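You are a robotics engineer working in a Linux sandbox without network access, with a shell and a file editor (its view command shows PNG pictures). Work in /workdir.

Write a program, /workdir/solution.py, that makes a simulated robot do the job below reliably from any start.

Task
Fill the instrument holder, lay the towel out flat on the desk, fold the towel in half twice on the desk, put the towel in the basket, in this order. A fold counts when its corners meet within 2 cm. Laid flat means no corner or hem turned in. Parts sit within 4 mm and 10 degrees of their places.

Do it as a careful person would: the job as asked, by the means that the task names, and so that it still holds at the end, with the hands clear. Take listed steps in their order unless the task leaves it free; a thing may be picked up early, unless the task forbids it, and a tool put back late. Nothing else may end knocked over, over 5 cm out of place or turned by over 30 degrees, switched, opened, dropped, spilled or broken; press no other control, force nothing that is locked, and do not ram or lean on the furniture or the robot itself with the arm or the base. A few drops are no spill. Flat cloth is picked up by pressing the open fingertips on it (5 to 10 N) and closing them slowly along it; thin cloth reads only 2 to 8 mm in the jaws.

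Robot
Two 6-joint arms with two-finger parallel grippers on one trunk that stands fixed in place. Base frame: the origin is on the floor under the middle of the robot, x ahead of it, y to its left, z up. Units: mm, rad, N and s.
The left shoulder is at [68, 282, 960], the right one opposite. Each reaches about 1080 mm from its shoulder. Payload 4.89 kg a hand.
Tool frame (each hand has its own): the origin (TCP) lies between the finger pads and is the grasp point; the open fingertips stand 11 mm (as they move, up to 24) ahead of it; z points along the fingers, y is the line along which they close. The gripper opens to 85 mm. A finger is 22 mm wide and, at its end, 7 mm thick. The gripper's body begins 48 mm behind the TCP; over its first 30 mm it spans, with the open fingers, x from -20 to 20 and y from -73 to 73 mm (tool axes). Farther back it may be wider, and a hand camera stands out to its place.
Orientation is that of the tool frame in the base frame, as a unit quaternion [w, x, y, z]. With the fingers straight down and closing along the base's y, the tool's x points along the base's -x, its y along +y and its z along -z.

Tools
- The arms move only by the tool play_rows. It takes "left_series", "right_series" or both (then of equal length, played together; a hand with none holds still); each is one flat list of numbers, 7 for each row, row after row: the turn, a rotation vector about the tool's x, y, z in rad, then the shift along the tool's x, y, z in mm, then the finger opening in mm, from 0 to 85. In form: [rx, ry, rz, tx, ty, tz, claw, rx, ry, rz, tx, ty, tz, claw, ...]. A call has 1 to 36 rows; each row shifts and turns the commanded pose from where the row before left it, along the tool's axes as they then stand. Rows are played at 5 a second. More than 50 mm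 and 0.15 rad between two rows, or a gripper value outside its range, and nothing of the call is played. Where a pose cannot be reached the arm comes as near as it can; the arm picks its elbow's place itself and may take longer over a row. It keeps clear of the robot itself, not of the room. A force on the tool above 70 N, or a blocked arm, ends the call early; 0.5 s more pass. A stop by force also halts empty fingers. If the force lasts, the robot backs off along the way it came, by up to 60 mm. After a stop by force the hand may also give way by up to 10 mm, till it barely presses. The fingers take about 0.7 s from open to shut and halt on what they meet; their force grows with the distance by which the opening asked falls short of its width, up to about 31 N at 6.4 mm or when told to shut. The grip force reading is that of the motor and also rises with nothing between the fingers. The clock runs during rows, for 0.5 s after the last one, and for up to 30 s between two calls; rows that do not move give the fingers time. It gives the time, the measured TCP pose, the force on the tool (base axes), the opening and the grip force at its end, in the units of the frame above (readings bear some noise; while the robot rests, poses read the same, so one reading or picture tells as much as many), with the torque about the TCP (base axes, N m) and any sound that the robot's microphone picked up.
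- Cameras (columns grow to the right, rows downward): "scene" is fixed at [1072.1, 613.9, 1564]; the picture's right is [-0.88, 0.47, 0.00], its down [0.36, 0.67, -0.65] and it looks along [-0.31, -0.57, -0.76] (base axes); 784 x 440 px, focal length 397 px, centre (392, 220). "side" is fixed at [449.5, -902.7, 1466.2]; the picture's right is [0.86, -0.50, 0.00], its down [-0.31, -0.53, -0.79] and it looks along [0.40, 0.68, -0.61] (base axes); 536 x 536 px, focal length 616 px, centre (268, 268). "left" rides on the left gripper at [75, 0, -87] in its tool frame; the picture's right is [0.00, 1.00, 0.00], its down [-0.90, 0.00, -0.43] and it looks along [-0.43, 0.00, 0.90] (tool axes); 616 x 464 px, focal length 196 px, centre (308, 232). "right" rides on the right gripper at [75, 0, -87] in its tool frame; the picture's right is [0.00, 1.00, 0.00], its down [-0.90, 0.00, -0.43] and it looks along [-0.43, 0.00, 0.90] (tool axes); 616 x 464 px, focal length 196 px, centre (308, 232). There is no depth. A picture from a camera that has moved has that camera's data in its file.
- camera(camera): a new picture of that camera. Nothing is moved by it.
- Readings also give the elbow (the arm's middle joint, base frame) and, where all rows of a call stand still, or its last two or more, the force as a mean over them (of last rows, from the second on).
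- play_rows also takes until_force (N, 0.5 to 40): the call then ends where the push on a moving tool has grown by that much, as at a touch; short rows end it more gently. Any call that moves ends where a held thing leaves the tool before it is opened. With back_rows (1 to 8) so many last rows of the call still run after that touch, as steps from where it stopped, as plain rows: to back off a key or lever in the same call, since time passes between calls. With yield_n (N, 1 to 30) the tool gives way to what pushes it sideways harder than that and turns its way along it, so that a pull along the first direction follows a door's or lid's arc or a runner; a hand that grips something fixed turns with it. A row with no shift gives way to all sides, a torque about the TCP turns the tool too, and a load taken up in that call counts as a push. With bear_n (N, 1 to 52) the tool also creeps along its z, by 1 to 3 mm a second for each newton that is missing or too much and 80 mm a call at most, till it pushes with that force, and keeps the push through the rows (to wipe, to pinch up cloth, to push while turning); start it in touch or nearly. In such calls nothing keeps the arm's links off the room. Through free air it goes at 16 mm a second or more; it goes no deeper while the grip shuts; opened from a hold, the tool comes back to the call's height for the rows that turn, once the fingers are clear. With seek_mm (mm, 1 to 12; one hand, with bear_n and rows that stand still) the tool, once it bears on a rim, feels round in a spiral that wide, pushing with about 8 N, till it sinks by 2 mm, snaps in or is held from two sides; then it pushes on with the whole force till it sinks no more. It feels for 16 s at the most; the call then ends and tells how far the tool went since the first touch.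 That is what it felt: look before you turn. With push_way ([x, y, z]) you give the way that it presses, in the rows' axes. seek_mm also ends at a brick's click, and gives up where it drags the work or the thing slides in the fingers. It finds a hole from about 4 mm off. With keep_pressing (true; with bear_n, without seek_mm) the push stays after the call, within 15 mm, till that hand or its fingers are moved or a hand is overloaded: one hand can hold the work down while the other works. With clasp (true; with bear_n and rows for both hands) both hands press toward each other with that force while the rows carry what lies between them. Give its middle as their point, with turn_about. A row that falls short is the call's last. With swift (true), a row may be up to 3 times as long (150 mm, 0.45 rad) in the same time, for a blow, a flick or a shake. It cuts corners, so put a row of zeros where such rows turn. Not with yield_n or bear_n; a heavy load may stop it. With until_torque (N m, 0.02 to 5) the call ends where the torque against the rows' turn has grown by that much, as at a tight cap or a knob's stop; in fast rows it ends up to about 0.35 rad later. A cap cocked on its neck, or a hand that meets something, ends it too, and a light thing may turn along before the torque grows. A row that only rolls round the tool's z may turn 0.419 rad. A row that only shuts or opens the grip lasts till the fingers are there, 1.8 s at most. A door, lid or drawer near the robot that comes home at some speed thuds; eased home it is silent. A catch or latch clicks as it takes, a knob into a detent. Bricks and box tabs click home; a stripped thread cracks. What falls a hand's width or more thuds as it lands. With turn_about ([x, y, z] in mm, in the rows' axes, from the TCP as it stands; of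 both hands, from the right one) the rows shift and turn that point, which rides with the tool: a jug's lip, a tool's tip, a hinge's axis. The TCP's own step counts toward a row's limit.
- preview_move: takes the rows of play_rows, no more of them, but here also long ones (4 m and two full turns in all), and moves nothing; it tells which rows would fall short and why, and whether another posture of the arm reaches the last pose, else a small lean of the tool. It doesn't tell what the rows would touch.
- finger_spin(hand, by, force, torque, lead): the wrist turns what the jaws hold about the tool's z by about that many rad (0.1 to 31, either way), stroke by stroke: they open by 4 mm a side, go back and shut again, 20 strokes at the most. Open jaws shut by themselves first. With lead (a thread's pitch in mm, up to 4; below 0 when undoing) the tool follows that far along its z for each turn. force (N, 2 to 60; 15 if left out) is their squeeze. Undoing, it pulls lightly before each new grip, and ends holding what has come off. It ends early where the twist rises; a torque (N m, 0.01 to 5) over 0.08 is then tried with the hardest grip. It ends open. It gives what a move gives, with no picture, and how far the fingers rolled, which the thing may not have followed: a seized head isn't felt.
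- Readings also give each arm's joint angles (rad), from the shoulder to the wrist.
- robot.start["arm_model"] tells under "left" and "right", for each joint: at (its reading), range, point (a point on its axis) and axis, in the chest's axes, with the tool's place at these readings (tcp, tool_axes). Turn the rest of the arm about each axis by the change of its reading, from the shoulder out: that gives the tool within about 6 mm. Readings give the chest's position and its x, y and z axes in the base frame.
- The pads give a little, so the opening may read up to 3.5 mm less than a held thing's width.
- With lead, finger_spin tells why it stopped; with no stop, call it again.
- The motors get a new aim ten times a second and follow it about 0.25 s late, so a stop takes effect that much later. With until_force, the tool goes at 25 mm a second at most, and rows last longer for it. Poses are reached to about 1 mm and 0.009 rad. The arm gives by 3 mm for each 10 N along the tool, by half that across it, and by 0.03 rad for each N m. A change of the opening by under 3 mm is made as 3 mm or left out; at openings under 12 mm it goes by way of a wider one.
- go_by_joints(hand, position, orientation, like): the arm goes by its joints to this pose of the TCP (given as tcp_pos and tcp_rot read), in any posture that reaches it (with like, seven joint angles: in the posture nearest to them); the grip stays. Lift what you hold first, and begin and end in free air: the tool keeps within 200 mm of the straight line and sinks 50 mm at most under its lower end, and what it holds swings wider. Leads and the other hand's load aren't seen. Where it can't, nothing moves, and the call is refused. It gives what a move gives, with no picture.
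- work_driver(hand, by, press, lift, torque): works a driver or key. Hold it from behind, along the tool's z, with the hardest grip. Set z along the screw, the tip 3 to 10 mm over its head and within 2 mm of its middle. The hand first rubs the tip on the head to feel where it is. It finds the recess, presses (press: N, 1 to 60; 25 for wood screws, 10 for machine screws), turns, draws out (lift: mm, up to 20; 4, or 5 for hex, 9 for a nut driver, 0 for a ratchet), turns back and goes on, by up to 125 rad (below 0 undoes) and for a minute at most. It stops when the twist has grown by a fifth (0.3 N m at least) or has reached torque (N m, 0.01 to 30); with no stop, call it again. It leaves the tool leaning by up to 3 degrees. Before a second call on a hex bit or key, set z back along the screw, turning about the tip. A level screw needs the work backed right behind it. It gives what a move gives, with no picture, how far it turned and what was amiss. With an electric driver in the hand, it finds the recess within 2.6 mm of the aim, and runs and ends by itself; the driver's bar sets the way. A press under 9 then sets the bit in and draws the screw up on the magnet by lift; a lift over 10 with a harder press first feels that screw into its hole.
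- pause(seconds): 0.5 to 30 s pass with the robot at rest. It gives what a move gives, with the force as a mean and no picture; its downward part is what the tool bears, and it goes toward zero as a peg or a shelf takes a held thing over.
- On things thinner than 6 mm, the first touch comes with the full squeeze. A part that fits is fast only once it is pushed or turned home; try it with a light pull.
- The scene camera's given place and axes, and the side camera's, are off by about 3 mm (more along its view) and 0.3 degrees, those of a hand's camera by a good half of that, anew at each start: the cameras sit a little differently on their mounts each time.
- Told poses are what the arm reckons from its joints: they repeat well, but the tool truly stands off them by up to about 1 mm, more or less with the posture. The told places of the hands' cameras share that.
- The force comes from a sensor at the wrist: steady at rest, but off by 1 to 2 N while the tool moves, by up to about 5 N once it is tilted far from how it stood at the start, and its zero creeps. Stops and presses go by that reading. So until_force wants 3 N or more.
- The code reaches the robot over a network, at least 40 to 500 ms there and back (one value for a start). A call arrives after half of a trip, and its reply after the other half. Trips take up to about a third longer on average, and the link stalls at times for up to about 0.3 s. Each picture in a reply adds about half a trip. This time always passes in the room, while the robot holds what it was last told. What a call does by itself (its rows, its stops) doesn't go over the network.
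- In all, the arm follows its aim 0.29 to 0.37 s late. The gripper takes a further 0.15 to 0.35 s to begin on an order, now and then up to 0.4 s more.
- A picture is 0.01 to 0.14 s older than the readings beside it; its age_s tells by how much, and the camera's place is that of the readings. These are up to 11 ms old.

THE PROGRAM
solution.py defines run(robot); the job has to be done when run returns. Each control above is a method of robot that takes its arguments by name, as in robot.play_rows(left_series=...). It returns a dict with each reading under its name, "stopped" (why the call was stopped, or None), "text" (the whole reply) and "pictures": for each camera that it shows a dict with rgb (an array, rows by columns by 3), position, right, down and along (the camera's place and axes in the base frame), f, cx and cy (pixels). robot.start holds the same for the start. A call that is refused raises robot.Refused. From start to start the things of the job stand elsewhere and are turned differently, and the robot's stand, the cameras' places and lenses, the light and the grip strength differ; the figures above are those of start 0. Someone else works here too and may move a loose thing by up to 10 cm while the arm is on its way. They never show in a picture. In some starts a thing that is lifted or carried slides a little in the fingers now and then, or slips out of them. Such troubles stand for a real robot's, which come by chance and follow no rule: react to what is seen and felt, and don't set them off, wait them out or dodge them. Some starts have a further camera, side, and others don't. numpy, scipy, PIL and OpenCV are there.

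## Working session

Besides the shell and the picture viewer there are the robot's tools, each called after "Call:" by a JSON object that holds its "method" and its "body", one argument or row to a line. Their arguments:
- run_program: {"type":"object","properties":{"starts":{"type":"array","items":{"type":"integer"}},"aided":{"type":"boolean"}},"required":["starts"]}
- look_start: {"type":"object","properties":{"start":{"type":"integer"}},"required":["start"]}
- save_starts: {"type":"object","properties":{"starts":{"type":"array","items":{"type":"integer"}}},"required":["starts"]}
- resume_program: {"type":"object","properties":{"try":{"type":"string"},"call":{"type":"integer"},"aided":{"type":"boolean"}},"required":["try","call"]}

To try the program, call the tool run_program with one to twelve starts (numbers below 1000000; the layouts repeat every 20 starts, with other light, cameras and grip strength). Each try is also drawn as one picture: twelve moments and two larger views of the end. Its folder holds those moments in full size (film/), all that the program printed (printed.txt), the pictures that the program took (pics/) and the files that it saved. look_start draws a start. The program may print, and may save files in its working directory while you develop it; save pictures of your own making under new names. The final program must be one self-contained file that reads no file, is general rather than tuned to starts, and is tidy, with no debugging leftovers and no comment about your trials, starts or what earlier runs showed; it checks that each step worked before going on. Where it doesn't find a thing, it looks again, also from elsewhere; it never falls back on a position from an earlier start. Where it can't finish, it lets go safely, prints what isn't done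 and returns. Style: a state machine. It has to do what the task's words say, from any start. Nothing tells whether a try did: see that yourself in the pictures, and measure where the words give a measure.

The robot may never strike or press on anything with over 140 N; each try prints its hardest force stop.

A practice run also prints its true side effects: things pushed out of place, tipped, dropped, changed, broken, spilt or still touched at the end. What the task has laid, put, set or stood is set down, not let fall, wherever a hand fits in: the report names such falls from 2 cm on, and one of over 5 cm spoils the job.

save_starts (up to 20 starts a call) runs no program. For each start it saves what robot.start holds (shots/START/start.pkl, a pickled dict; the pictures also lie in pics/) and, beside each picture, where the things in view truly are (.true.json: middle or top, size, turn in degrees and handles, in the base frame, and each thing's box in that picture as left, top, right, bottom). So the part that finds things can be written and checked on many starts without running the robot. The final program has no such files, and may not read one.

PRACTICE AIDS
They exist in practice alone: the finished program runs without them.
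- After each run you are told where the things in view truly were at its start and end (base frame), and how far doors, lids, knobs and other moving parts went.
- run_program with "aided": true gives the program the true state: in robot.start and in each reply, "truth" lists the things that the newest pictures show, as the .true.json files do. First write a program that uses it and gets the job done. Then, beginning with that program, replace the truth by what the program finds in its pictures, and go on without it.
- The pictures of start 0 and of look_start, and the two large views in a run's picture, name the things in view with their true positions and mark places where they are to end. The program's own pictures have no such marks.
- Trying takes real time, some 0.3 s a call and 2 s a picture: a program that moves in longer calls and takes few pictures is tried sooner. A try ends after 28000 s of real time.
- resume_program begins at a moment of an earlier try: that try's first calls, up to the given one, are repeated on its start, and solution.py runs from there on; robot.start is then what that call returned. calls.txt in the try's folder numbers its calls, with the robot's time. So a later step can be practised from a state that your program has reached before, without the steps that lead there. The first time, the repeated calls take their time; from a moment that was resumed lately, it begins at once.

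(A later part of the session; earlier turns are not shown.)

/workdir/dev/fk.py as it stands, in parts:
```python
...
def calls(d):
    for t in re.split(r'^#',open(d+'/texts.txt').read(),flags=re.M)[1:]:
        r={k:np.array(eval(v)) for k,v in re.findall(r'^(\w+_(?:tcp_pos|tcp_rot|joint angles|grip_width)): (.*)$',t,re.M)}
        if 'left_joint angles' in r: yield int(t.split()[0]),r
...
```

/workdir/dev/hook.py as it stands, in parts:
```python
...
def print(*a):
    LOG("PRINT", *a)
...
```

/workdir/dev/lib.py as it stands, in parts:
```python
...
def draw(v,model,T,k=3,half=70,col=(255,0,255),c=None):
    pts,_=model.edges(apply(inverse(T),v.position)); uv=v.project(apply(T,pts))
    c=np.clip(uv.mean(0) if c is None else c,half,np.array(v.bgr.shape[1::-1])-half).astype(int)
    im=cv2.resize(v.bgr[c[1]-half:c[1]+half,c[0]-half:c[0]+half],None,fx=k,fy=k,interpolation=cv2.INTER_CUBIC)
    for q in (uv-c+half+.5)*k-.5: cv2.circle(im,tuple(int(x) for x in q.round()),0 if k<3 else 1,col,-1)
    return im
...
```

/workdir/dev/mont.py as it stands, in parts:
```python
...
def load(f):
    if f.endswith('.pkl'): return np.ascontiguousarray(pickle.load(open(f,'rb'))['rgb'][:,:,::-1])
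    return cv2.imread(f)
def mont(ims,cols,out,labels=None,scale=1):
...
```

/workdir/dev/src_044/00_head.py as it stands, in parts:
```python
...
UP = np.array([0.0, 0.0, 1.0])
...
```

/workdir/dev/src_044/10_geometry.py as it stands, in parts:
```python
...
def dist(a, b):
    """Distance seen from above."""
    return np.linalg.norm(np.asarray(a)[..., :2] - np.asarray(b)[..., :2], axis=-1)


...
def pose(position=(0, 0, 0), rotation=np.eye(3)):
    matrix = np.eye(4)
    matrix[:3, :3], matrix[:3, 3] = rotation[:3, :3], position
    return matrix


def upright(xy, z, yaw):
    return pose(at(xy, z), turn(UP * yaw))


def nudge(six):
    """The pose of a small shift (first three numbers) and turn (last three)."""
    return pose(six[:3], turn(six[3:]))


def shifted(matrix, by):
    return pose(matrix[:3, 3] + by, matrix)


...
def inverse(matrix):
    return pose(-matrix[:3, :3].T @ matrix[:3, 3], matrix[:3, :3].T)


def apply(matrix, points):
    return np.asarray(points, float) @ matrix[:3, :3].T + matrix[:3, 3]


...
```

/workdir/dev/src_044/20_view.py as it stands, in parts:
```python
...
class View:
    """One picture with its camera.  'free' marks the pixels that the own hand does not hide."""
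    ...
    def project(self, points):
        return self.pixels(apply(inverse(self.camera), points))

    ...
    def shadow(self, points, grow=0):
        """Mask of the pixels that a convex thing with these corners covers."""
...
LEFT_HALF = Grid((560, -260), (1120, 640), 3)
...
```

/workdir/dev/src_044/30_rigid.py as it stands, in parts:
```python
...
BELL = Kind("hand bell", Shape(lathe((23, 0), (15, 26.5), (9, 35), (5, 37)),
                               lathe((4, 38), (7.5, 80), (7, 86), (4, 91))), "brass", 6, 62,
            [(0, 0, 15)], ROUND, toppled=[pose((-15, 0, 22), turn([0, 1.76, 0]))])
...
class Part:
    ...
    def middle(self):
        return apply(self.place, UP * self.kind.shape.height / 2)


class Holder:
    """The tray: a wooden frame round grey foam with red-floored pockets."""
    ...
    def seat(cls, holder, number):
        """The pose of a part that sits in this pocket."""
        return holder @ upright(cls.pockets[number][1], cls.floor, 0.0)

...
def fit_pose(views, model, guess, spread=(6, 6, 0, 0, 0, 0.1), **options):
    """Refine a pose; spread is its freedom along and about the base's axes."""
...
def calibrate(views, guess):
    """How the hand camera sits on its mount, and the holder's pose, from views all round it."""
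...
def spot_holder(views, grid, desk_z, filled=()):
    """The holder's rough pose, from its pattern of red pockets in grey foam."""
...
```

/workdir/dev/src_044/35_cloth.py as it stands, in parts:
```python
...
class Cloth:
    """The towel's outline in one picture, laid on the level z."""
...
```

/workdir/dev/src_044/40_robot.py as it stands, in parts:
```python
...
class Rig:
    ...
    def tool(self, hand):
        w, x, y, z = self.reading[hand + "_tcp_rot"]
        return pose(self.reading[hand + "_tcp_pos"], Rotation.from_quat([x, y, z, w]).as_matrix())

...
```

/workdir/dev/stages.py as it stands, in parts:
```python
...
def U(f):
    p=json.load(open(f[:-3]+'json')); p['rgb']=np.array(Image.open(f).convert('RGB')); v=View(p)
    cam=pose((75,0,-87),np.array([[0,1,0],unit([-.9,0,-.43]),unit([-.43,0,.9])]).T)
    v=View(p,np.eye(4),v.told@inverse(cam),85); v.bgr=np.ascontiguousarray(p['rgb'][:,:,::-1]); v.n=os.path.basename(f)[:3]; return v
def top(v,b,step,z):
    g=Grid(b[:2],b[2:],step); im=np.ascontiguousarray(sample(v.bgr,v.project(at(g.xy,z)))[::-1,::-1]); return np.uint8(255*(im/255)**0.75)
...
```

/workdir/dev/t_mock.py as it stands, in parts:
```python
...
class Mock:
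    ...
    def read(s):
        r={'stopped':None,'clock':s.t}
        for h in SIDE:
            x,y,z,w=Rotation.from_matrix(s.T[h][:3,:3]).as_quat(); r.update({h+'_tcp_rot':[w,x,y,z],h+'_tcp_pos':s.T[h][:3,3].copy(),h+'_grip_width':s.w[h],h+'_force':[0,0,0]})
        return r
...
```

```bash
cd /workdir; cat src/30_rigid.py
```

```text
# ------------------------------------------------------ rigid things: shapes and fitting

def along_outline(outline, spacing, margin=0.0):
    """Evenly spread points of a closed outline, with its direction at each."""
    points, ways = [], []
    for a, b in zip(outline, np.roll(outline, -1, 0)):
        length = np.linalg.norm(b - a)
        count = max(1, int(round(length / spacing)))
        for s in margin + (np.arange(count) + 0.5) / count * (length - 2 * margin):
            points.append(a + s * unit(b - a))
            ways.append(unit(b - a))
    return np.array(points), np.array(ways)


class Shape:
    """A solid of convex pieces, standing on z = 0, that can tell its visible edges."""
    signed = False

    def __init__(self, *pieces, marks=()):
        """Pieces and marks are lists of (outline, height); a mark is a line on the first piece."""
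        self.pieces = [np.vstack([at(outline, z) for outline, z in rings]) for rings in pieces]
        self.hulls = [ConvexHull(piece) for piece in self.pieces]
        self.corners = np.vstack(self.pieces)
        self.height = self.corners[:, 2].max()
        edges = []
        for number, (piece, hull) in enumerate(zip(self.pieces, self.hulls)):
            for face, neighbours in enumerate(hull.neighbors):
                for corner, other in enumerate(neighbours):
                    first, second = hull.equations[[face, other], :3]
                    if face < other and first @ second < 0.9999:
                        a, b = piece[np.delete(hull.simplices[face], corner)]
                        count = max(1, int(np.linalg.norm(b - a) / 3.5))
                        edges += [(a + (k + 0.5) / count * (b - a), unit(b - a), first, second, number)
                                  for k in range(count)]
        faces = self.hulls[0].equations
        for outline, z in marks:
            for point, way in zip(*along_outline(at(outline, z), 3.5)):
                normal = faces[(faces @ np.r_[point, 1]).argmax(), :3]
                edges.append((point, way, normal, normal, 0))
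        self.points, self.ways, self.first, self.second, self.piece = map(np.array, zip(*edges))
        self.sharp = ((self.first * self.second).sum(1) < 0.5) | (self.first == self.second).all(1)

    def edges(self, eye):
        """Points and directions of the edges that are seen from this place."""
        sight = eye - self.points
        first, second = (self.first * sight).sum(1) > 0, (self.second * sight).sum(1) > 0
        seen = (first != second) | (first & self.sharp)
        for number, hull in enumerate(self.hulls if len(self.hulls) > 1 else ()):
            which = np.flatnonzero(seen & (self.piece != number))
            start = self.points[which] @ hull.equations[:, :3].T + hull.equations[:, 3] - 1.5
            rate = sight[which] @ hull.equations[:, :3].T + 1e-9
            enters = np.where(rate < 0, -start / rate, 0).max(1, initial=0)
            leaves = np.where(rate > 0, -start / rate, 1).min(1, initial=1)
            seen[which[enters < leaves]] = False
        return self.points[seen], self.ways[seen]


def lathe(*profile):
    return [(circle(radius), z) for radius, z in profile]


def prism(outline, height):
    return [(outline, 0.0), (outline, height)]


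class Kind:
    """A kind of instrument: its shape, its colour at a level, and how the jaws may take it."""

    def __init__(self, name, shape, colour, level, tip_level, grips, symmetry, toppled=(), ends=1):
        self.name, self.shape, self.colour = name, shape, colour
        self.tip_level = tip_level  # of the fingertips above the part's foot
        self.grips = grips          # yaw of the hand, shift along the part, width between the jaws
        # The turns that leave it as it is; with two like ends it may also be turned over.
        self.turns = [upright((0, 0), end * shape.height, 2 * np.pi * k / symmetry)
                      @ pose(rotation=turn([end * np.pi, 0, 0]))
                      for end in range(ends) for k in range(symmetry)]
        # The ways it can rest: pose over the support, level of its outline, symmetry about the vertical.
        self.rests = [(np.eye(4), level, symmetry)] + [(rest, rest[2, 3], 1) for rest in toppled]


ROUND = 24
BLOCK = Kind("tone block", Shape(prism(box_outline(99.7, 37), 35.5)), "pale wood", 36, 19,
             [(0, 0, 38)], 2)
COWBELL = Kind("cowbell", Shape(prism(np.array([[35.5, 15.2], [-35.5, 24.2], [-35.5, -24.2],
                                                [35.5, -15.2]]), 28)), "dark", 28, 16,
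               [(np.pi / 2, 0, 72), (-np.pi / 2, 0, 72), (0, 7, 42), (np.pi, 7, 42)], 1)
PIPE = Kind("pitch pipe", Shape(lathe((27, 0), (26.7, 22)), marks=lathe((24, 23))), "grey", 23, 13,
            [(0, 0, 53)], ROUND)
BELL = Kind("hand bell", Shape(lathe((23, 0), (15, 26.5), (9, 35), (5, 37)),
                               lathe((4, 38), (7.5, 80), (7, 86), (4, 91))), "brass", 6, 62,
            [(0, 0, 15)], ROUND, toppled=[pose((-15, 0, 22), turn([0, 1.76, 0]))])
SHAKER = Kind("tube shaker", Shape(lathe((17.6, 0), (17.8, 68.3)), marks=lathe((18, 10), (18, 59.5))),
              "green", 69, 40, [(0, 0, 36)], ROUND,
              toppled=[pose((-35, 0, 18), turn([0, np.pi / 2, 0]))], ends=2)


class Part:
    """An instrument outside its pocket; 'freedom' is how its pose may differ from that seen."""

    def __init__(self, kind, place, freedom, score):
        self.kind, self.place, self.freedom, self.score = kind, place, freedom, score

    @property
    def middle(self):
        return apply(self.place, UP * self.kind.shape.height / 2)


class Holder:
    """The tray: a wooden frame round grey foam with red-floored pockets."""
    signed = True
    size, top, foam, floor = (212, 202), 22.0, 20.0, 6.0
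    # In the order of the card: kind, middle and outline of each pocket.
    pockets = [(BLOCK, (-39.8, 61.6), box_outline(102.4, 40.7)),
               (COWBELL, (-53.8, -58.6), box_outline(74.6, 52.7)),
               (PIPE, (55.6, -57.6), circle(28.4)),
               (BELL, (-24.9, 3.1), circle(24.4, 36)),
               (SHAKER, (65.5, 65.6), circle(19.4, 30)),
               (SHAKER, (65.5, 4.0), circle(19.4, 30))]
    kinds = [kind for kind, _, _ in pockets]
    shape = Shape(prism(box_outline(*size), top))

    def __init__(self, filled=()):
        """The edges of the empty pockets and of the frame, all darker on their left."""
        loops = [along_outline(at(outline + middle, self.foam), 4.0, 2.0 * (len(outline) == 4))
                 for number, (_, middle, outline) in enumerate(self.pockets) if number not in filled]
        loops.append(along_outline(at(box_outline(199, 189), self.top), 7.0, 4.0))
        self.points, self.ways = (np.vstack(rows) for rows in zip(*loops))

    @classmethod
    def seat(cls, holder, number):
        """The pose of a part that sits in this pocket."""
        return holder @ upright(cls.pockets[number][1], cls.floor, 0.0)

    def edges(self, eye):
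        return self.points, self.ways


class Basket:
    size, top, floor = (300, 210), 40.0, 4.0
    shape = Shape(prism(box_outline(*size), top))
    walls = Shape(prism(box_outline(300, 4) + (0, 103), top), prism(box_outline(4, 210) + (148, 0), top),
                  prism(box_outline(300, 4) - (0, 103), top), prism(box_outline(4, 210) - (148, 0), top))


def find_edges(view, model, seen_as, reach):
    """Search across the model's projected edges for those of the picture.

    Returns the model's points, the search directions, the pixels found and their weights.
    """
    points, ways = model.edges(inverse(seen_as)[:3, 3])
    pixels = view.pixels(apply(seen_as, points))
    keep = sample(view.free, pixels) > 0.99
    keep &= (abs(pixels - view.centre) < view.centre - reach - 2).all(1)
    points, ways, pixels = points[keep], ways[keep], pixels[keep]
    if not keep.any():
        return points, pixels, pixels, np.zeros(0)
    way = unit(view.pixels(apply(seen_as, points + ways)) - pixels)
    normal = across(way)
    steps = np.arange(-reach - 1, reach + 1.01, 0.5)
    lines = pixels[:, None] + steps[:, None] * normal[:, None]
    profile = sum(sample(view.rgb, lines + k * way[:, None]) for k in (-1.2, 0, 1.2)) / 3
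    change = profile[:, 2:] - profile[:, :-2]
    strength = change[..., 1] if model.signed else np.sqrt((change ** 2).mean(-1))
    strength = strength / (profile.mean((1, 2))[:, None] + 20)
    before, here, after, steps = strength[:, :-2], strength[:, 1:-1], strength[:, 2:], steps[2:-2]
    peaks = np.where((here >= before) & (here >= after), np.maximum(here, 0), 0)
    best = np.arange(len(here)), (np.sqrt(peaks) * np.exp(-(steps / reach) ** 2)).argmax(1)
    bend = np.minimum(before[best] - 2 * here[best] + after[best], -1e-6)
    offset = steps[best[1]] + 0.25 * np.clip((before[best] - after[best]) / bend, -1, 1)
    return points, normal, pixels + offset[:, None] * normal, ramp(peaks[best], 0.012, 0.05)


def align(views, model, seen_as, spread, reaches=(8, 6, 4, 3, 2, 2)):
    """Fit numbers so that the model's edges meet those of the pictures.

    seen_as(numbers, view) is the model's pose in that view's camera; spread tells how far
    each number may be expected to lie from zero.  Returns the numbers and the share of the
    model's visible edges that the pictures confirm.
    """
    spread = np.array(spread, float)
    numbers, agreement = np.zeros(len(spread)), 0.0
    for reach in reaches:
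        found = [find_edges(view, model, seen_as(numbers * spread, view), reach) for view in views]
        weight = np.concatenate([item[3] for item in found])
        if len(weight) < 12:
            return numbers * spread, 0.0

        def misfit(values):
            return np.concatenate([
                ((view.pixels(apply(seen_as(values * spread, view), points)) - pixels) * normal).sum(1)
                for view, (points, normal, pixels, _) in zip(views, found)])

        error = misfit(numbers)
        slope = np.array([misfit(numbers + step) - error for step in np.eye(len(spread)) * 1e-3]).T * 1e3
        for _ in range(4):
            weighted = slope.T * weight / (1 + (error / (0.25 * reach)) ** 2)
            step = -np.linalg.solve(weighted @ slope + 2 * np.eye(len(spread)),
                                    weighted @ error + 2 * numbers)
            numbers, error = numbers + step, error + slope @ step
        agreement = np.mean(weight * (abs(error) < 1.2))
    return numbers * spread, agreement


def fit_pose(views, model, guess, spread=(6, 6, 0, 0, 0, 0.1), **options):
    """Refine a pose; spread is its freedom along and about the base's axes."""
    def moved(six):
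        return pose(guess[:3, 3]) @ nudge(six) @ pose(rotation=guess)

    numbers, agreement = align(views, model, lambda six, view: inverse(view.camera) @ moved(six),
                               spread, **options)
    return moved(numbers), agreement


def calibrate(views, guess):
    """How the hand camera sits on its mount, and the holder's pose, from views all round it."""
    def seen_as(numbers, view):
        return inverse(view.told @ nudge(numbers[:6])) @ guess @ nudge(numbers[6:])

    numbers, agreement = align(views, Holder(), seen_as, [2, 2, 3] + [0.005] * 3 + [6, 6, 0.3, 0, 0, 0.1],
                               reaches=(9, 8, 6, 4, 3, 2, 2))
    return nudge(numbers[:6]), guess @ nudge(numbers[6:]), agreement


def stencil(outlines, yaw, step, radius):
    """The outlines, turned by yaw and filled, on a square patch of a Grid."""
    half = int(radius / step)
    patch = np.zeros((2 * half + 1, 2 * half + 1), np.uint8)
    for outline in outlines:
        cells = (outline @ turn(UP * yaw)[:2, :2].T / step + half)[:, ::-1]
        cv2.fillPoly(patch, [np.round(cells * 16).astype(np.int32)], 1, shift=4)
    return np.float32(patch)


def correlate(image, patch):
    return cv2.filter2D(np.float32(image), -1, patch / patch.sum(), borderType=cv2.BORDER_CONSTANT)


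def spot_holder(views, grid, desk_z, filled=()):
    """The holder's rough pose, from its pattern of red pockets in grey foam."""
    red, foam = (grid.colour(views, name, desk_z + Holder.foam) for name in ("red", "dark"))
    outlines = [outline + middle for _, middle, outline in Holder.pockets]
    empty = [outline for number, outline in enumerate(outlines) if number not in filled]
    best = (-np.inf, None)
    for yaw in np.radians(np.arange(0, 360, 3)):
        tray, rim = (stencil([box_outline(*np.add(Holder.size, more))], yaw, grid.step, 175)
                     for more in (-14, 20))
        score = correlate(foam - red, tray - stencil(outlines, yaw, grid.step, 175))
        score -= correlate(foam + red, rim - tray)
        if empty:
            score += correlate(red, stencil(empty, yaw, grid.step, 175))
        if score.max() > best[0]:
            best = score.max(), upright(grid.xy.reshape(-1, 2)[score.argmax()], desk_z, yaw)
    return best[1]


def spot_basket(views, grid, desk_z):
    """The pose of the white basket on the wooden desk, and how well its edges agree."""
    white, red = (grid.colour(views, name, desk_z + Basket.top) for name in ("grey", "towel"))
    best = (-np.inf, None)
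    for yaw in np.radians(np.arange(-90, 90, 4)):
        body, halo = (stencil([box_outline(*np.add(Basket.size, more))], yaw, grid.step, 220)
                      for more in (0, 40))
        score = correlate(white + 0.7 * red, body) - correlate(white, halo - body)
        if score.max() > best[0]:
            best = score.max(), upright(grid.xy.reshape(-1, 2)[score.argmax()], desk_z, yaw)
    place, agreement = fit_pose(views, Basket.shape, best[1])
    return place, agreement * (best[0] > 0.35)


def spot_edge(views, desk_z):
    """The x of the desk's near edge, where wood gives way to the grey floor."""
    y = np.mean([view.position[1] for view in views])
    grid = Grid((400, y - 300), (800, y + 250), 1.0)
    wood, count = grid.merge(views, [ramp(view.blue, 0.34, 0.04) for view in views], desk_z)
    rise = np.percentile((wood[8:] - wood[:-8]) * (count[:-8] > 0.9), 80, axis=1)
    weight = np.maximum(rise - rise.max() / 2, 0)
    if rise.max() < 0.4:
        raise Setback("the desk's edge is not in view")
    return weight @ grid.xy[4:-4, 0, 0] / weight.sum()


def peaks(score, grid, count, apart):
    """The cells of the highest scores that lie this far apart."""
    score = score.copy()
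    for _ in range(count):
        cell = np.unravel_index(score.argmax(), score.shape)
        yield cell, score[cell]
        score[dist(grid.xy, grid.xy[cell]) < apart] = -np.inf


def spot_kind(views, grid, allowed, kind, way, support, perched):
    """Likely poses of such a part that rests this way at the support's height, perhaps askew."""
    rest, level, symmetry = way
    own, wood = (grid.colour(views, name, support + level) for name in (kind.colour, "desk"))
    lines = grid.lines(views, support + level)
    outline = hull_of(apply(rest, kind.shape.pieces[0]))
    yaws = [0.0] if symmetry == ROUND else np.radians(np.arange(0, 360 / symmetry, 7.5))
    scores = []
    for yaw in yaws:
        body = stencil([outline], yaw, grid.step, 75)
        halo = cv2.dilate(body, cv2.getStructuringElement(cv2.MORPH_ELLIPSE, (11, 11))) - body
        border = line_ways(cv2.GaussianBlur(body, (0, 0), 0.7), 0.1, 0.3)
        score = correlate(own, body) + sum(
            cv2.filter2D(image, -1, patch) for image, patch in zip(lines, border)) / np.hypot(*border).sum()
        scores.append(score if perched else score + correlate(0.3 * (wood - 1) - 0.5 * own, halo))
    freedom = (4, 4, 4 * perched, 0.15 * perched, 0.15 * perched, 0.1 * (symmetry != ROUND))
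    for cell, score in peaks(np.where(allowed, np.max(scores, 0), -1), grid, 3, 25):
        if score > 0.35:
            guess = upright(grid.xy[cell], support, yaws[np.argmax([layer[cell] for layer in scores])])
            place, agreement = fit_pose(views, kind.shape, guess @ rest, freedom, reaches=(5, 4, 4, 3, 2, 2))
            score = agreement * colour_share(views, kind, place, perched) - 0.04 * perched
            yield Part(kind, place, freedom, score)


def colour_share(views, kind, place, on_foam):
    """From 0.3 to 1: how well the pictures show this kind's colour within a part at this place."""
    colour = "wood" if on_foam and kind.colour == "pale wood" else kind.colour
    body = kind.shape.pieces[0]
    points = apply(place, np.vstack([body + (body.mean(0) - body) * share for share in (0.3, 0.6)]))
    seen = sum(sample(view.free, view.project(points)).sum() for view in views)
    own = sum(sample(view.free * view.colour(colour), view.project(points)).sum() for view in views)
    return 0.3 + 0.7 * ramp(own / max(seen, 1), 0.1, 0.6)


def spot_parts(views, grid, holder, filled, strays=False):
    """The parts that are not yet in their pockets; strays may lie toppled or on top of the holder."""
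    wanted = [kind for number, kind in enumerate(Holder.kinds) if number not in filled]
    beside = outside(grid.xy, footprint(holder, box_outline(*Holder.size)))
    paper = ndimage.uniform_filter(grid.colour(views, "white", holder[2, 3]), (5, 80))
    on_desk = (beside > 5) & (paper < 0.4)  # the white card bears pictures of the parts
    supports = [(on_desk, 0, False)] + strays * [(beside < 0, 10, True), (beside < 25, 21, True)]
    options = [part for kind in dict.fromkeys(wanted) for way in kind.rests[:1 + strays]
               for allowed, height, perched in supports
               for part in spot_kind(views, grid, allowed, kind, way, holder[2, 3] + height, perched)]
    parts, taken = [], [Holder.seat(holder, number)[:3, 3] for number in filled]
    for part in sorted(options, key=lambda option: -option.score):
        LOG("option", part.kind.name, part.score, part.middle, ERR(part.kind, part.place)) if part.score > 0.45 else 0  #DBG
        apart = all(dist(part.middle, other) > 28 for other in taken)
        if part.score > 0.55 and part.kind in wanted and apart:
            wanted.remove(part.kind)
            parts.append(part)
            taken.append(part.middle)
    return parts


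def seated(views, holder, number):
    """Whether the pictures show this pocket with its part lying level on its floor."""
    kind, seat = Holder.kinds[number], Holder.seat(holder, number)
    place, agreement = fit_pose(views, kind.shape, seat, (1, 1, 3, 0.05, 0.05, 0), reaches=(5, 4, 3, 2, 2))
    foot = at(Holder.pockets[number][2], 0.0)
    raised = (apply(place, foot) - apply(seat, foot))[:, 2].max()
    LOG("seated", kind.name, "colour", colour_share(views, kind, place, True), "agree", agreement, "raised", raised, "true", ERR(kind, seat))  #DBG
    return agreement * colour_share(views, kind, place, True) > 0.45 and raised < 7
```

```bash
cd /workdir; cat > dev/hb.py <<'E'
"""hb.py dir first last x y z: left pictures cropped about a point"""
__name__='x'; exec(open('/workdir/dev/stages.py').read())
d=sys.argv[1]; num=lambda f:int(os.path.basename(f).split('_')[0])
fs=sorted((f for f in glob.glob(d+'/pics/*.png') if num(f)),key=num); cams=[l.split() for l in open(d+'/calls.txt') if 'camera' in l]
ims=[];lab=[]; p=np.array([[float(a) for a in sys.argv[4:7]]])
for f,c in zip(fs,cams):
    if not int(sys.argv[2])<=int(c[0])<=int(sys.argv[3]): continue
    v=U(f); r=np.linalg.norm(v.position-p[0])
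    if r>300: continue
    h=int(196*70/r); q=np.clip(v.project(p)[0].astype(int),h,(616-h,464-h))
    print(c[0],c[1],os.path.basename(f),v.tool[:3,3].round(1),v.tool[:3,2].round(2),v.tool[:3,0].round(2))
    ims.append(np.uint8(255*(cv2.resize(v.bgr[q[1]-h:q[1]+h,q[0]-h:q[0]+h],(320,320),interpolation=cv2.INTER_CUBIC)/255)**.7)); lab.append(c[0])
mont(ims,5,'/workdir/v/a.png',lab)
E
python3 dev/hb.py runs/044_start249 62 200 894 365 775; sed -n 62,130p runs/044_start249/calls.txt | awk '{printf "%s:%s%s ",$1,$2,($4=="camera"?"c":"")}'
```

```text
72 193.3 096_left.png [836.9 287.9 805.9] [-0.  0. -1.] [-1.   -0.06  0.  ]
85 223.4 111_left.png [893.3 370.3 860.3] [ 0.  0. -1.] [-1.   -0.06 -0.  ]
102 260.1 131_left.png [866.8 379.2 899. ] [ 0. -0. -1.] [-0.26 -0.97  0.  ]
104 266.8 133_left.png [868.2 312.6 900.4] [-0.  0. -1.] [-0.27  0.96  0.  ]
113 291.0 144_left.png [960.4 284.3 836.8] [ 0.15  0.   -0.99] [-0.99 -0.05 -0.15]
126 323.9 158_left.png [899.1 280.  835. ] [ 0.  0. -1.] [-1.   -0.06 -0.  ]
138 349.7 172_left.png [866.5 381.2 901.3] [ 0.  0. -1.] [-0.27 -0.96 -0.  ]
140 356.3 174_left.png [867.9 312.3 899.4] [-0.  0. -1.] [-0.27  0.96  0.  ]
160 406.3 196_left.png [867.6 379.5 899.2] [ 0.01 -0.   -1.  ] [-0.27 -0.96 -0.  ]
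162 412.9 199_left.png [867.8 312.3 900.9] [-0. -0. -1.] [-0.27  0.96 -0.  ]
173 440.3 211_left.png [867.8 379.9 900.8] [ 0.  0. -1.] [-0.27 -0.96 -0.  ]
175 447.0 213_left.png [868.1 311.8 900.9] [ 0. -0. -1.] [-0.27  0.96 -0.  ]
180 462.8 219_left.png [893.8 370.3 885.2] [ 0.    0.05 -1.  ] [-1. -0. -0.]
191 485.5 230_left.png [868.  380.4 899.3] [-0. -0. -1.] [-0.27 -0.96  0.  ]
193 492.1 233_left.png [867.7 312.6 899.9] [ 0.  0. -1.] [-0.27  0.96  0.  ]
62:169.0 63:170.8 64:174.4 65:175.0c 66:181.1 67:181.7c 68:183.4 69:185.6 70:187.5 71:192.8 72:193.3c 73:195.3 74:198.6 75:200.8 76:202.6 77:205.5 78:206.0c 79:210.1 80:210.6c 81:212.3 82:214.7 83:216.5 84:222.9 85:223.4c 86:225.4 87:228.1 88:230.3 89:232.1 90:235.0 91:237.8 92:239.7 93:241.9 94:243.6 95:246.6 96:247.1c 97:250.4 98:250.9c 99:254.2 100:254.7c 101:259.6 102:260.1c 103:266.2 104:266.8c 105:273.4 106:274.0c 107:279.0 108:279.6c 109:281.3 110:283.5 111:285.1 112:290.5 113:291.0c 114:293.1 115:296.6 116:298.8 117:300.6 118:304.6 119:305.1c 120:310.2 121:310.7c 122:312.6 123:314.8 124:316.6 125:323.4 126:323.9c 127:326.1 128:329.5 129:331.8 130:333.6 
```

View /workdir/v/a.png

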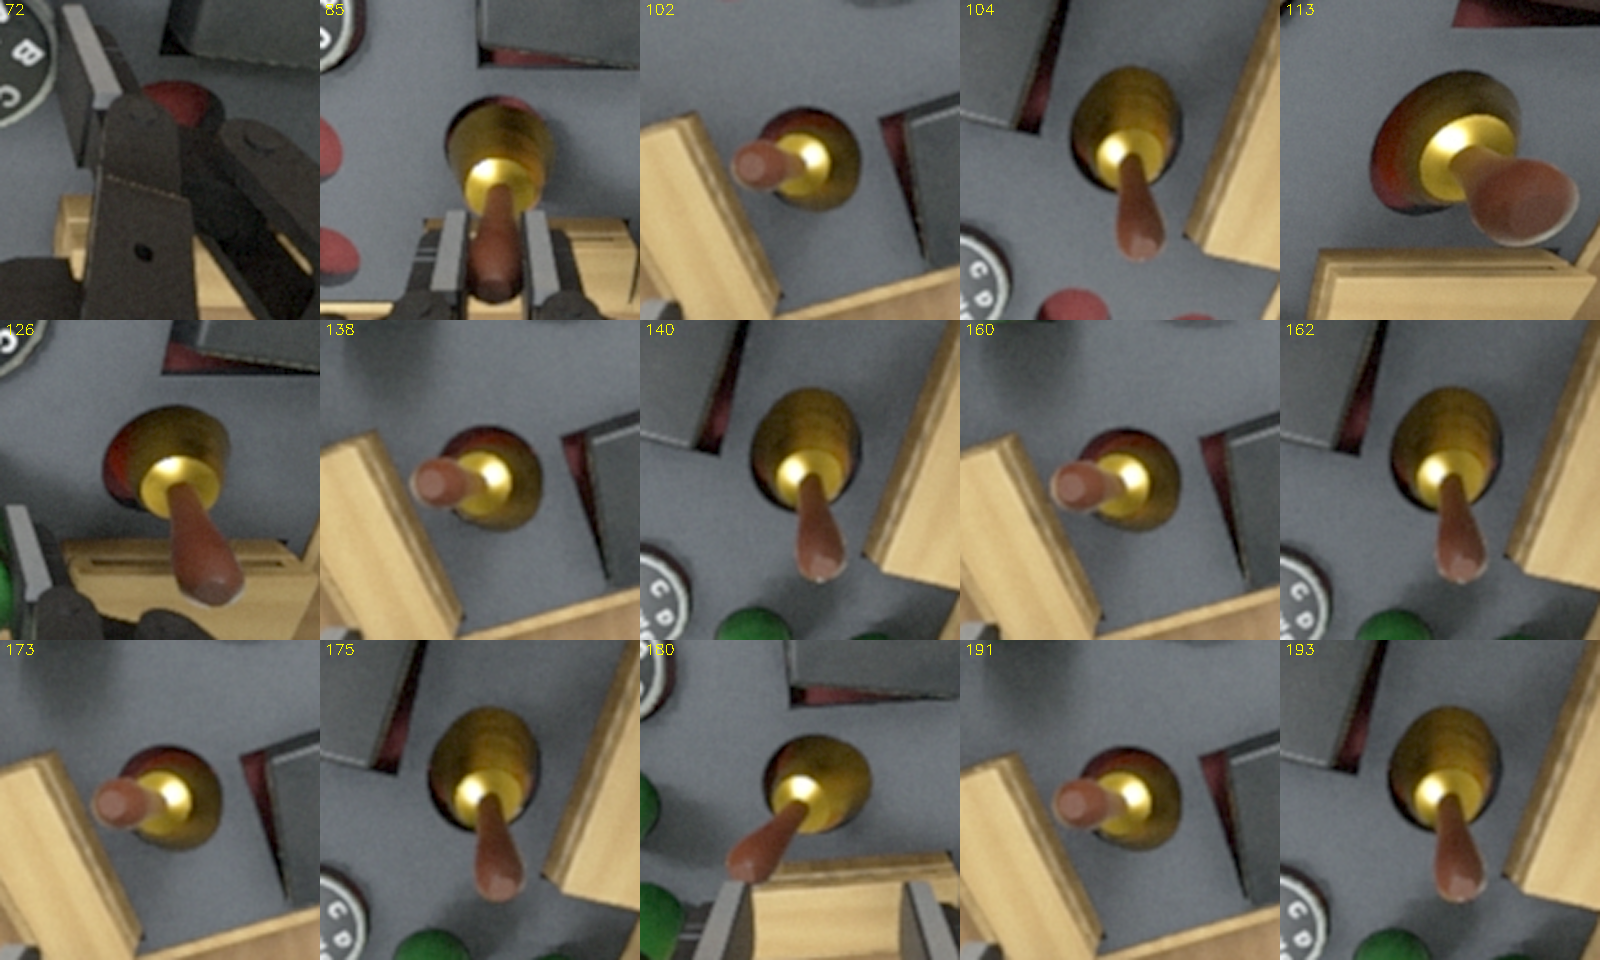

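```bash
cd /workdir; cat > dev/t_bell.py <<'E'
__name__='x'; exec(open('/workdir/dev/stages.py').read())
LOG=lambda *a:None
num=lambda f:int(os.path.basename(f).split('_')[0])
ims=[];lab=[]
for d in sorted(glob.glob('/workdir/runs/026_*')+glob.glob('/workdir/runs/033_*')+glob.glob('/workdir/runs/044_*')):
    fs=sorted((f for f in glob.glob(d+'/pics/*left.png') if num(f)),key=num)
    vs=[U(f) for f in fs[:7]]
    guess=spot_holder(vs[:3],LEFT_HALF,740); H,_=fit_pose(vs[:3],Holder(),guess)
    mount,H,ag=calibrate(vs[1:2]+vs[3:7],H); seat=Holder.seat(H,3)
    for f in fs[7:]:
        p=json.load(open(f[:-3]+'json'))
        if not 925<p['position'][2]<975 or dist(p['position'],seat[:3,3])>140: continue
        v=U(f)
        if dist(v.tool[:3,3],seat[:3,3])>12 or not 850<v.tool[2,3]<868: continue
        p['rgb']=v.bgr[:,:,::-1].copy(); b=v.bgr; v=View(p,mount,v.tool,14); v.bgr=b
        g=shifted(seat,28*UP); g[:2,3]=v.tool[:2,3]+v.tool[:2,2]*12
        P_,a=fit_pose([v],BELL.shape,g,(1,1,1,.04,.04,0),reaches=(6,5,4,3,2,2))
        T=inverse(v.tool)@P_
        v.free*=1-v.shadow(apply(P_,BELL.shape.corners),grow=3)
        H2,a2=fit_pose([v],Holder({0,1,2}),H); S=inverse(v.tool)@Holder.seat(H2,3); S0=inverse(v.tool)@seat
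        print(d[-12:],num(f),'foot',T[:3,3].round(1),'top y %.1f'%apply(T,80*UP)[1],'tilt y %.1f'%np.degrees(T[1,2]),'ag %.2f'%a,'pocket',S[:2,3].round(1),S0[:2,3].round(1),'%.2f'%a2,flush=True)
        break
E
timeout 570 python3 dev/t_bell.py
```

```text
026_start200 108 foot [ 1.1 -0.2 84. ] top y 0.0 tilt y 0.1 ag 0.90 pocket [1.4 0.8] [1.1 0.7] 1.00
026_start201 103 foot [ 0.4  0.2 86.3] top y -0.0 tilt y -0.2 ag 0.79 pocket [-0.4  1. ] [-0.6  0.7] 0.98
026_start202 88 foot [ 1.1  0.7 84.5] top y -0.0 tilt y -0.5 ag 0.87 pocket [1.3 2.2] [1.2 2. ] 0.99
026_start203 99 foot [-0.4  0.2 85.9] top y -0.2 tilt y -0.3 ag 0.91 pocket [-1.5  1.7] [-1.7  1.6] 1.00
026_start204 103 foot [ 0.   0.  84.8] top y -0.0 tilt y -0.0 ag 0.92 pocket [-1.3 -0.4] [-1.  -0.2] 1.00
026_start205 117 foot [-10.8  -0.1  86.4] top y 0.3 tilt y 0.3 ag 0.97 pocket [-13.4  -0.8] [-14.1   0.3] 1.00
026_start206 91 foot [ 0.8 -0.  85.3] top y -0.3 tilt y -0.2 ag 0.84 pocket [ 2. -0.] [1.6 0.2] 1.00
026_start207 85 foot [ 0.1  0.2 85.6] top y -0.3 tilt y -0.4 ag 0.88 pocket [ 0.9 -1.3] [ 1.  -1.2] 0.97
026_start208 88 foot [ 0.3  0.1 86.5] top y -1.2 tilt y -0.9 ag 0.76 pocket [ 1.  -0.4] [ 1. -0.] 0.96
026_start209 86 foot [-0.1  0.2 85.1] top y 0.0 tilt y -0.1 ag 0.84 pocket [-0.8  0.3] [-1.   0.2] 1.00
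026_start210 113 foot [-0.5  0.2 85.1] top y 0.0 tilt y -0.2 ag 0.90 pocket [-0.3  1.2] [-0.8  1.1] 1.00
026_start216 90 foot [ 0.2 -0.1 85.3] top y -0.2 tilt y -0.0 ag 0.95 pocket [-0.4 -0. ] [-0.5 -0.1] 0.95
033_start211 93 foot [10.5 -0.  85.8] top y 0.1 tilt y 0.1 ag 0.88 pocket [15.   0.5] [14.9  0.4] 1.00
033_start212 87 foot [ 1.3 -0.7 85.5] top y 0.6 tilt y 0.9 ag 0.81 pocket [-1.6 -0.8] [-2.2 -0.6] 0.95
033_start213 89 foot [-0.3  0.3 85.8] top y -0.0 tilt y -0.2 ag 0.95 pocket [-0.3  0.6] [-0.3  0.7] 1.00
033_start214 84 foot [-0.   0.3 86.1] top y 0.1 tilt y -0.2 ag 0.93 pocket [-0.6 -0.4] [-0.6 -0.5] 1.00
033_start215 113 foot [ 0.5  0.3 85.7] top y 0.5 tilt y 0.2 ag 0.83 pocket [0.4 1.1] [0.4 0.8] 1.00
033_start217 88 foot [ 0.4 -0.  85.2] top y 0.3 tilt y 0.2 ag 0.86 pocket [-0.2  0.5] [-0.5  0.4] 1.00
033_start218 83 foot [-0.7 -0.3 86.5] top y -0.2 tilt y 0.0 ag 0.96 pocket [-1.2 -2.8] [-1.2 -2.6] 0.96
033_start219 85 foot [ 0.6 -0.  84.9] top y -0.2 tilt y -0.1 ag 0.94 pocket [ 0.7 -0.4] [0.6 0. ] 1.00
033_start222 88 foot [-0.4  0.3 84.3] top y 0.1 tilt y -0.1 ag 0.88 pocket [-1.5  0.3] [-1.7 -0.2] 0.99
033_start225 86 foot [-10.8   0.2  85.9] top y 0.2 tilt y -0.0 ag 0.94 pocket [-12.9  -2.4] [-13.   -1.8] 1.00
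033_start227 84 foot [-0.3  0.4 85.6] top y 0.1 tilt y -0.2 ag 0.96 pocket [0.6 0.7] [0.6 1.1] 0.97
033_start236 105 foot [ 0.4 -0.1 84.1] top y 0.4 tilt y 0.4 ag 0.87 pocket [-0.1  1.1] [-0.4  0.7] 0.95
044_start240 89 foot [-10.7  -0.   86.4] top y 0.0 tilt y 0.0 ag 0.76 pocket [-14.9  -0.1] [-15.4   0.2] 1.00
044_start241 108 foot [ 0.8  0.8 85.5] top y -0.0 tilt y -0.6 ag 0.97 pocket [-0.4  0.4] [-0.8  0.1] 0.99
044_start242 84 foot [ 0.1  0.7 85.7] top y 0.3 tilt y -0.3 ag 0.98 pocket [-0.7  0.8] [-0.9  0.5] 0.99
044_start243 104 foot [ 0.7  0.3 85.1] top y -0.1 tilt y -0.3 ag 0.81 pocket [-0.4  1.4] [-0.4  1.3] 1.00
044_start244 93 foot [ 0.1 -0.2 86.2] top y -0.1 tilt y 0.1 ag 0.94 pocket [-0.3 -0.5] [-0.  -0.2] 0.99
044_start245 111 foot [-11.   -0.4  86.4] top y -0.1 tilt y 0.2 ag 0.97 pocket [-13.1  -2.7] [-13.8  -1.7] 1.00
044_start246 91 foot [-0.2  0.6 85.5] top y -0.2 tilt y -0.6 ag 0.90 pocket [1.1 0.7] [0.7 0.7] 1.00
044_start247 118 foot [ 0.1 -0.1 83.6] top y 0.0 tilt y 0.1 ag 0.93 pocket [ 0.5 -0.5] [ 0.7 -0.2] 1.00
044_start248 99 foot [-0.5  0.3 86.1] top y 0.7 tilt y 0.3 ag 0.96 pocket [-0.2 -0.2] [0. 0.] 0.96
044_start249 111 foot [ 0.5  0.6 86.5] top y 0.6 tilt y -0.0 ag 0.54 pocket [-1.   0.2] [-1.2  0.3] 1.00
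044_start250 85 foot [-0.3  0.3 85.5] top y 0.3 tilt y 0.0 ag 0.87 pocket [-1.1  0.5] [-1.7  0.8] 1.00
044_start256 91 foot [-0.3  0.3 86.2] top y 0.7 tilt y 0.3 ag 0.94 pocket [-0.9  0.8] [-1.5  0.6] 0.95
```

```bash
cd /workdir; cat > dev/t.py <<'E'
__name__='x'; exec(open('/workdir/dev/stages.py').read())
LOG=lambda *a:None
num=lambda f:int(os.path.basename(f).split('_')[0])
d='/workdir/runs/044_start249'
fs=sorted((f for f in glob.glob(d+'/pics/*left.png') if num(f)),key=num)
vs=[U(f) for f in fs[:7]]
guess=spot_holder(vs[:3],LEFT_HALF,740); H,_=fit_pose(vs[:3],Holder(),guess)
mount,H,ag=calibrate(vs[1:2]+vs[3:7],H); seat=Holder.seat(H,3)
def W(n,w=85):
    f=[f for f in fs if num(f)==n][0]; v=U(f); p=json.load(open(f[:-3]+'json')); p['rgb']=v.bgr[:,:,::-1].copy(); b=v.bgr; v=View(p,mount,v.tool,w); v.bgr=b; return v
if sys.argv[1:]==['a']:
  print([num(f) for f in fs])
  v=W(111,14); g=shifted(seat,28*UP); g[:2,3]=v.tool[:2,3]; R=[]
  for dz in (0,-5,-10):
    for a in (-.08,-.04,0,.04,.08):
        G=shifted(g,dz*UP)@pose(70*UP)@nudge([0,0,0,0,a,0])@pose(-70*UP)
        P_,ag=fit_pose([v],BELL.shape,G,(1,1,2,.04,.04,0),reaches=(6,5,4,3,2,2)); T=inverse(v.tool)@P_; R.append((ag,P_))
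        print(dz,a,'foot',T[:3,3].round(1),'top',apply(T,80*UP).round(1),'%.2f'%ag)
  P_=max(R,key=lambda r:r[0])[1]
  i=[num(f) for f in fs].index(111); v0=W(num(fs[i-1]),39)
  P0,a0=fit_pose([v0],BELL.shape,upright((763,134),740,0),(4,4,0,0,0,0)); print('at pick',(inverse(v0.tool)@P0)[:3,3],a0)
  c=np.array([308,215.])
  mont([draw(v0,BELL.shape,P0,c=c),draw(v,BELL.shape,g,c=c),draw(v,BELL.shape,P_,c=c)],3,'/workdir/v/a.png',['pick','plan','fit'])
E
python3 dev/t.py a
```

```text
[2, 5, 7, 16, 19, 22, 24, 27, 30, 35, 37, 40, 42, 46, 49, 52, 58, 70, 73, 79, 87, 90, 96, 103, 105, 111, 124, 126, 128, 131, 133, 136, 138, 144, 150, 153, 158, 165, 167, 169, 172, 174, 190, 192, 194, 196, 199, 204, 206, 209, 211, 213, 219, 224, 226, 228, 230, 233, 238, 240, 242, 245, 247, 252, 254, 257, 259, 261, 267, 269, 271, 273, 275, 277, 282, 284, 286, 288, 290, 296, 298, 300, 302, 304, 310, 312, 314, 316, 318]
0 -0.08 foot [ 0.6 -5.5 86.5] top [1.2 0.4 6.7] 0.44
0 -0.04 foot [ 0.5 -2.2 86.7] top [1.3 2.  6.8] 0.39
0 0 foot [ 1.2  0.6 87.3] top [0.8 0.8 7.3] 0.48
0 0.04 foot [ 0.2  2.4 87. ] top [ 0.8 -0.5  7. ] 0.88
0 0.08 foot [ 0.4  3.3 86.5] top [ 1.2 -1.9  6.6] 0.72
-5 -0.08 foot [ 0.4 -5.7 91. ] top [-0.3 -1.  11.1] 0.41
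-5 -0.04 foot [ 1.1 -1.2 92.3] top [-0.8  2.3 12.4] 0.47
-5 0 foot [ 1.5 -0.1 92. ] top [-0.8 -0.  12. ] 0.69
-5 0.04 foot [-0.2  2.4 90.5] top [ 0.2 -0.4 10.5] 0.81
-5 0.08 foot [-0.   3.8 90.9] top [-0.2 -1.1 11. ] 0.63
-10 -0.08 foot [ 0.2 -5.1 96. ] top [ 0.1  4.4 16.6] 0.34
-10 -0.04 foot [ 0.5 -1.5 97.3] top [ 1.3  2.6 17.4] 0.59
-10 0 foot [ 0.8 -0.5 96.4] top [ 3.2  0.3 16.4] 0.75
-10 0.04 foot [ 0.9  1.5 97.2] top [ 2.5 -0.5 17.3] 0.56
-10 0.08 foot [ 0.4  4.9 96.8] top [ 2.7 -0.2 17. ] 0.40
at pick [-0.53 -0.22 85.82] 0.99588704
```

View /workdir/v/a.png

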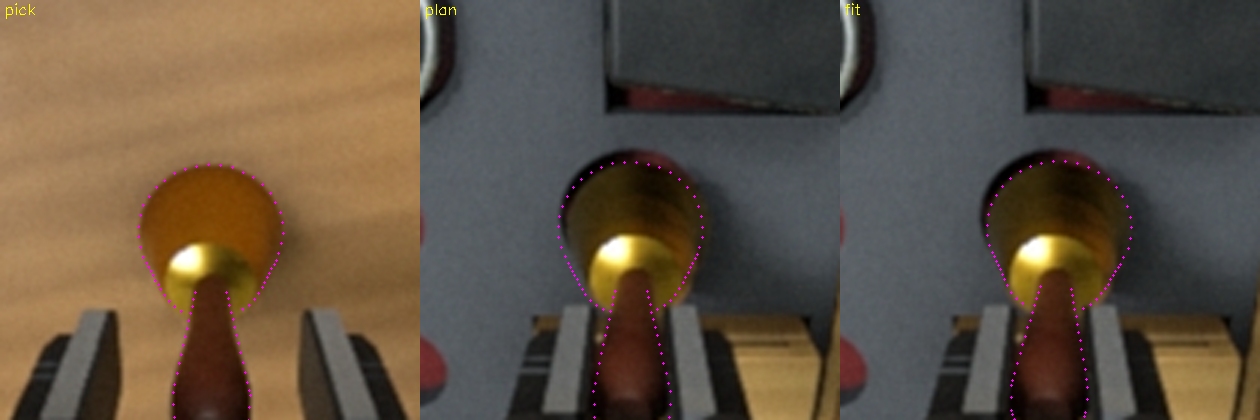

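```bash
cd /workdir
cat > dev/seq.py <<'E'
"""seq.py dir first last: right/left pictures between these picture numbers"""
__name__='x'; exec(open('/workdir/dev/stages.py').read())
d=sys.argv[1]; ims=[];lab=[]; num=lambda f:int(os.path.basename(f).split('_')[0])
fs=sorted((f for f in glob.glob(d+'/pics/*.png') if num(f)),key=num); cams=[l.split() for l in open(d+'/calls.txt') if 'camera' in l]
for f,k in zip(fs,cams):
    if int(sys.argv[2])<=int(k[0])<=int(sys.argv[3]):
        v=U(f)
        try: c=Cloth(v,750)
        except Setback: continue
        a=c.area/450/298; c=Cloth(v,744 if a>.65 else 747 if a>.36 else 753 if c.middle[1]>-300 else 757)
        if a<.15: continue
        print(k[0],f[-9:-4],'%.2f'%a,'%.0fx%.0f'%tuple(np.sort(cv2.minAreaRect(np.float32(c.outline))[1])),end=' | ')
        r=260 if a>.65 else 180 if a>.33 else 140; m=c.middle; ims.append(cv2.resize(top(v,(m[0]-r,m[1]-r,m[0]+r,m[1]+r),r/140,750),(280,280))); lab.append(d[-3:]+' '+k[0])
mont(ims,6,'/workdir/v/a.png',lab)
E
python3 dev/seq.py runs/044_start247 205 318
```

```text
211 right 0.85 294x412 | 218 right 0.94 294x458 | 220 right 0.94 294x457 | 227 right 0.95 296x456 | 234 right 0.95 295x457 | 239 _left 0.32 244x253 | 240 right 0.30 225x251 | 242 _left 0.16 122x241 | 248 right 0.48 226x301 | 250 right 0.48 228x302 | 257 right 0.48 224x307 | 264 right 0.48 226x300 | 269 _left 0.15 174x178 | 270 right 0.17 176x280 | 278 right 0.25 145x237 | 280 right 0.25 151x236 | 287 right 0.25 148x236 | 294 right 0.25 149x232 | 301 right 0.25 149x232 | 307 right 0.33 193x435 | 314 right 0.26 150x231 | 
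```

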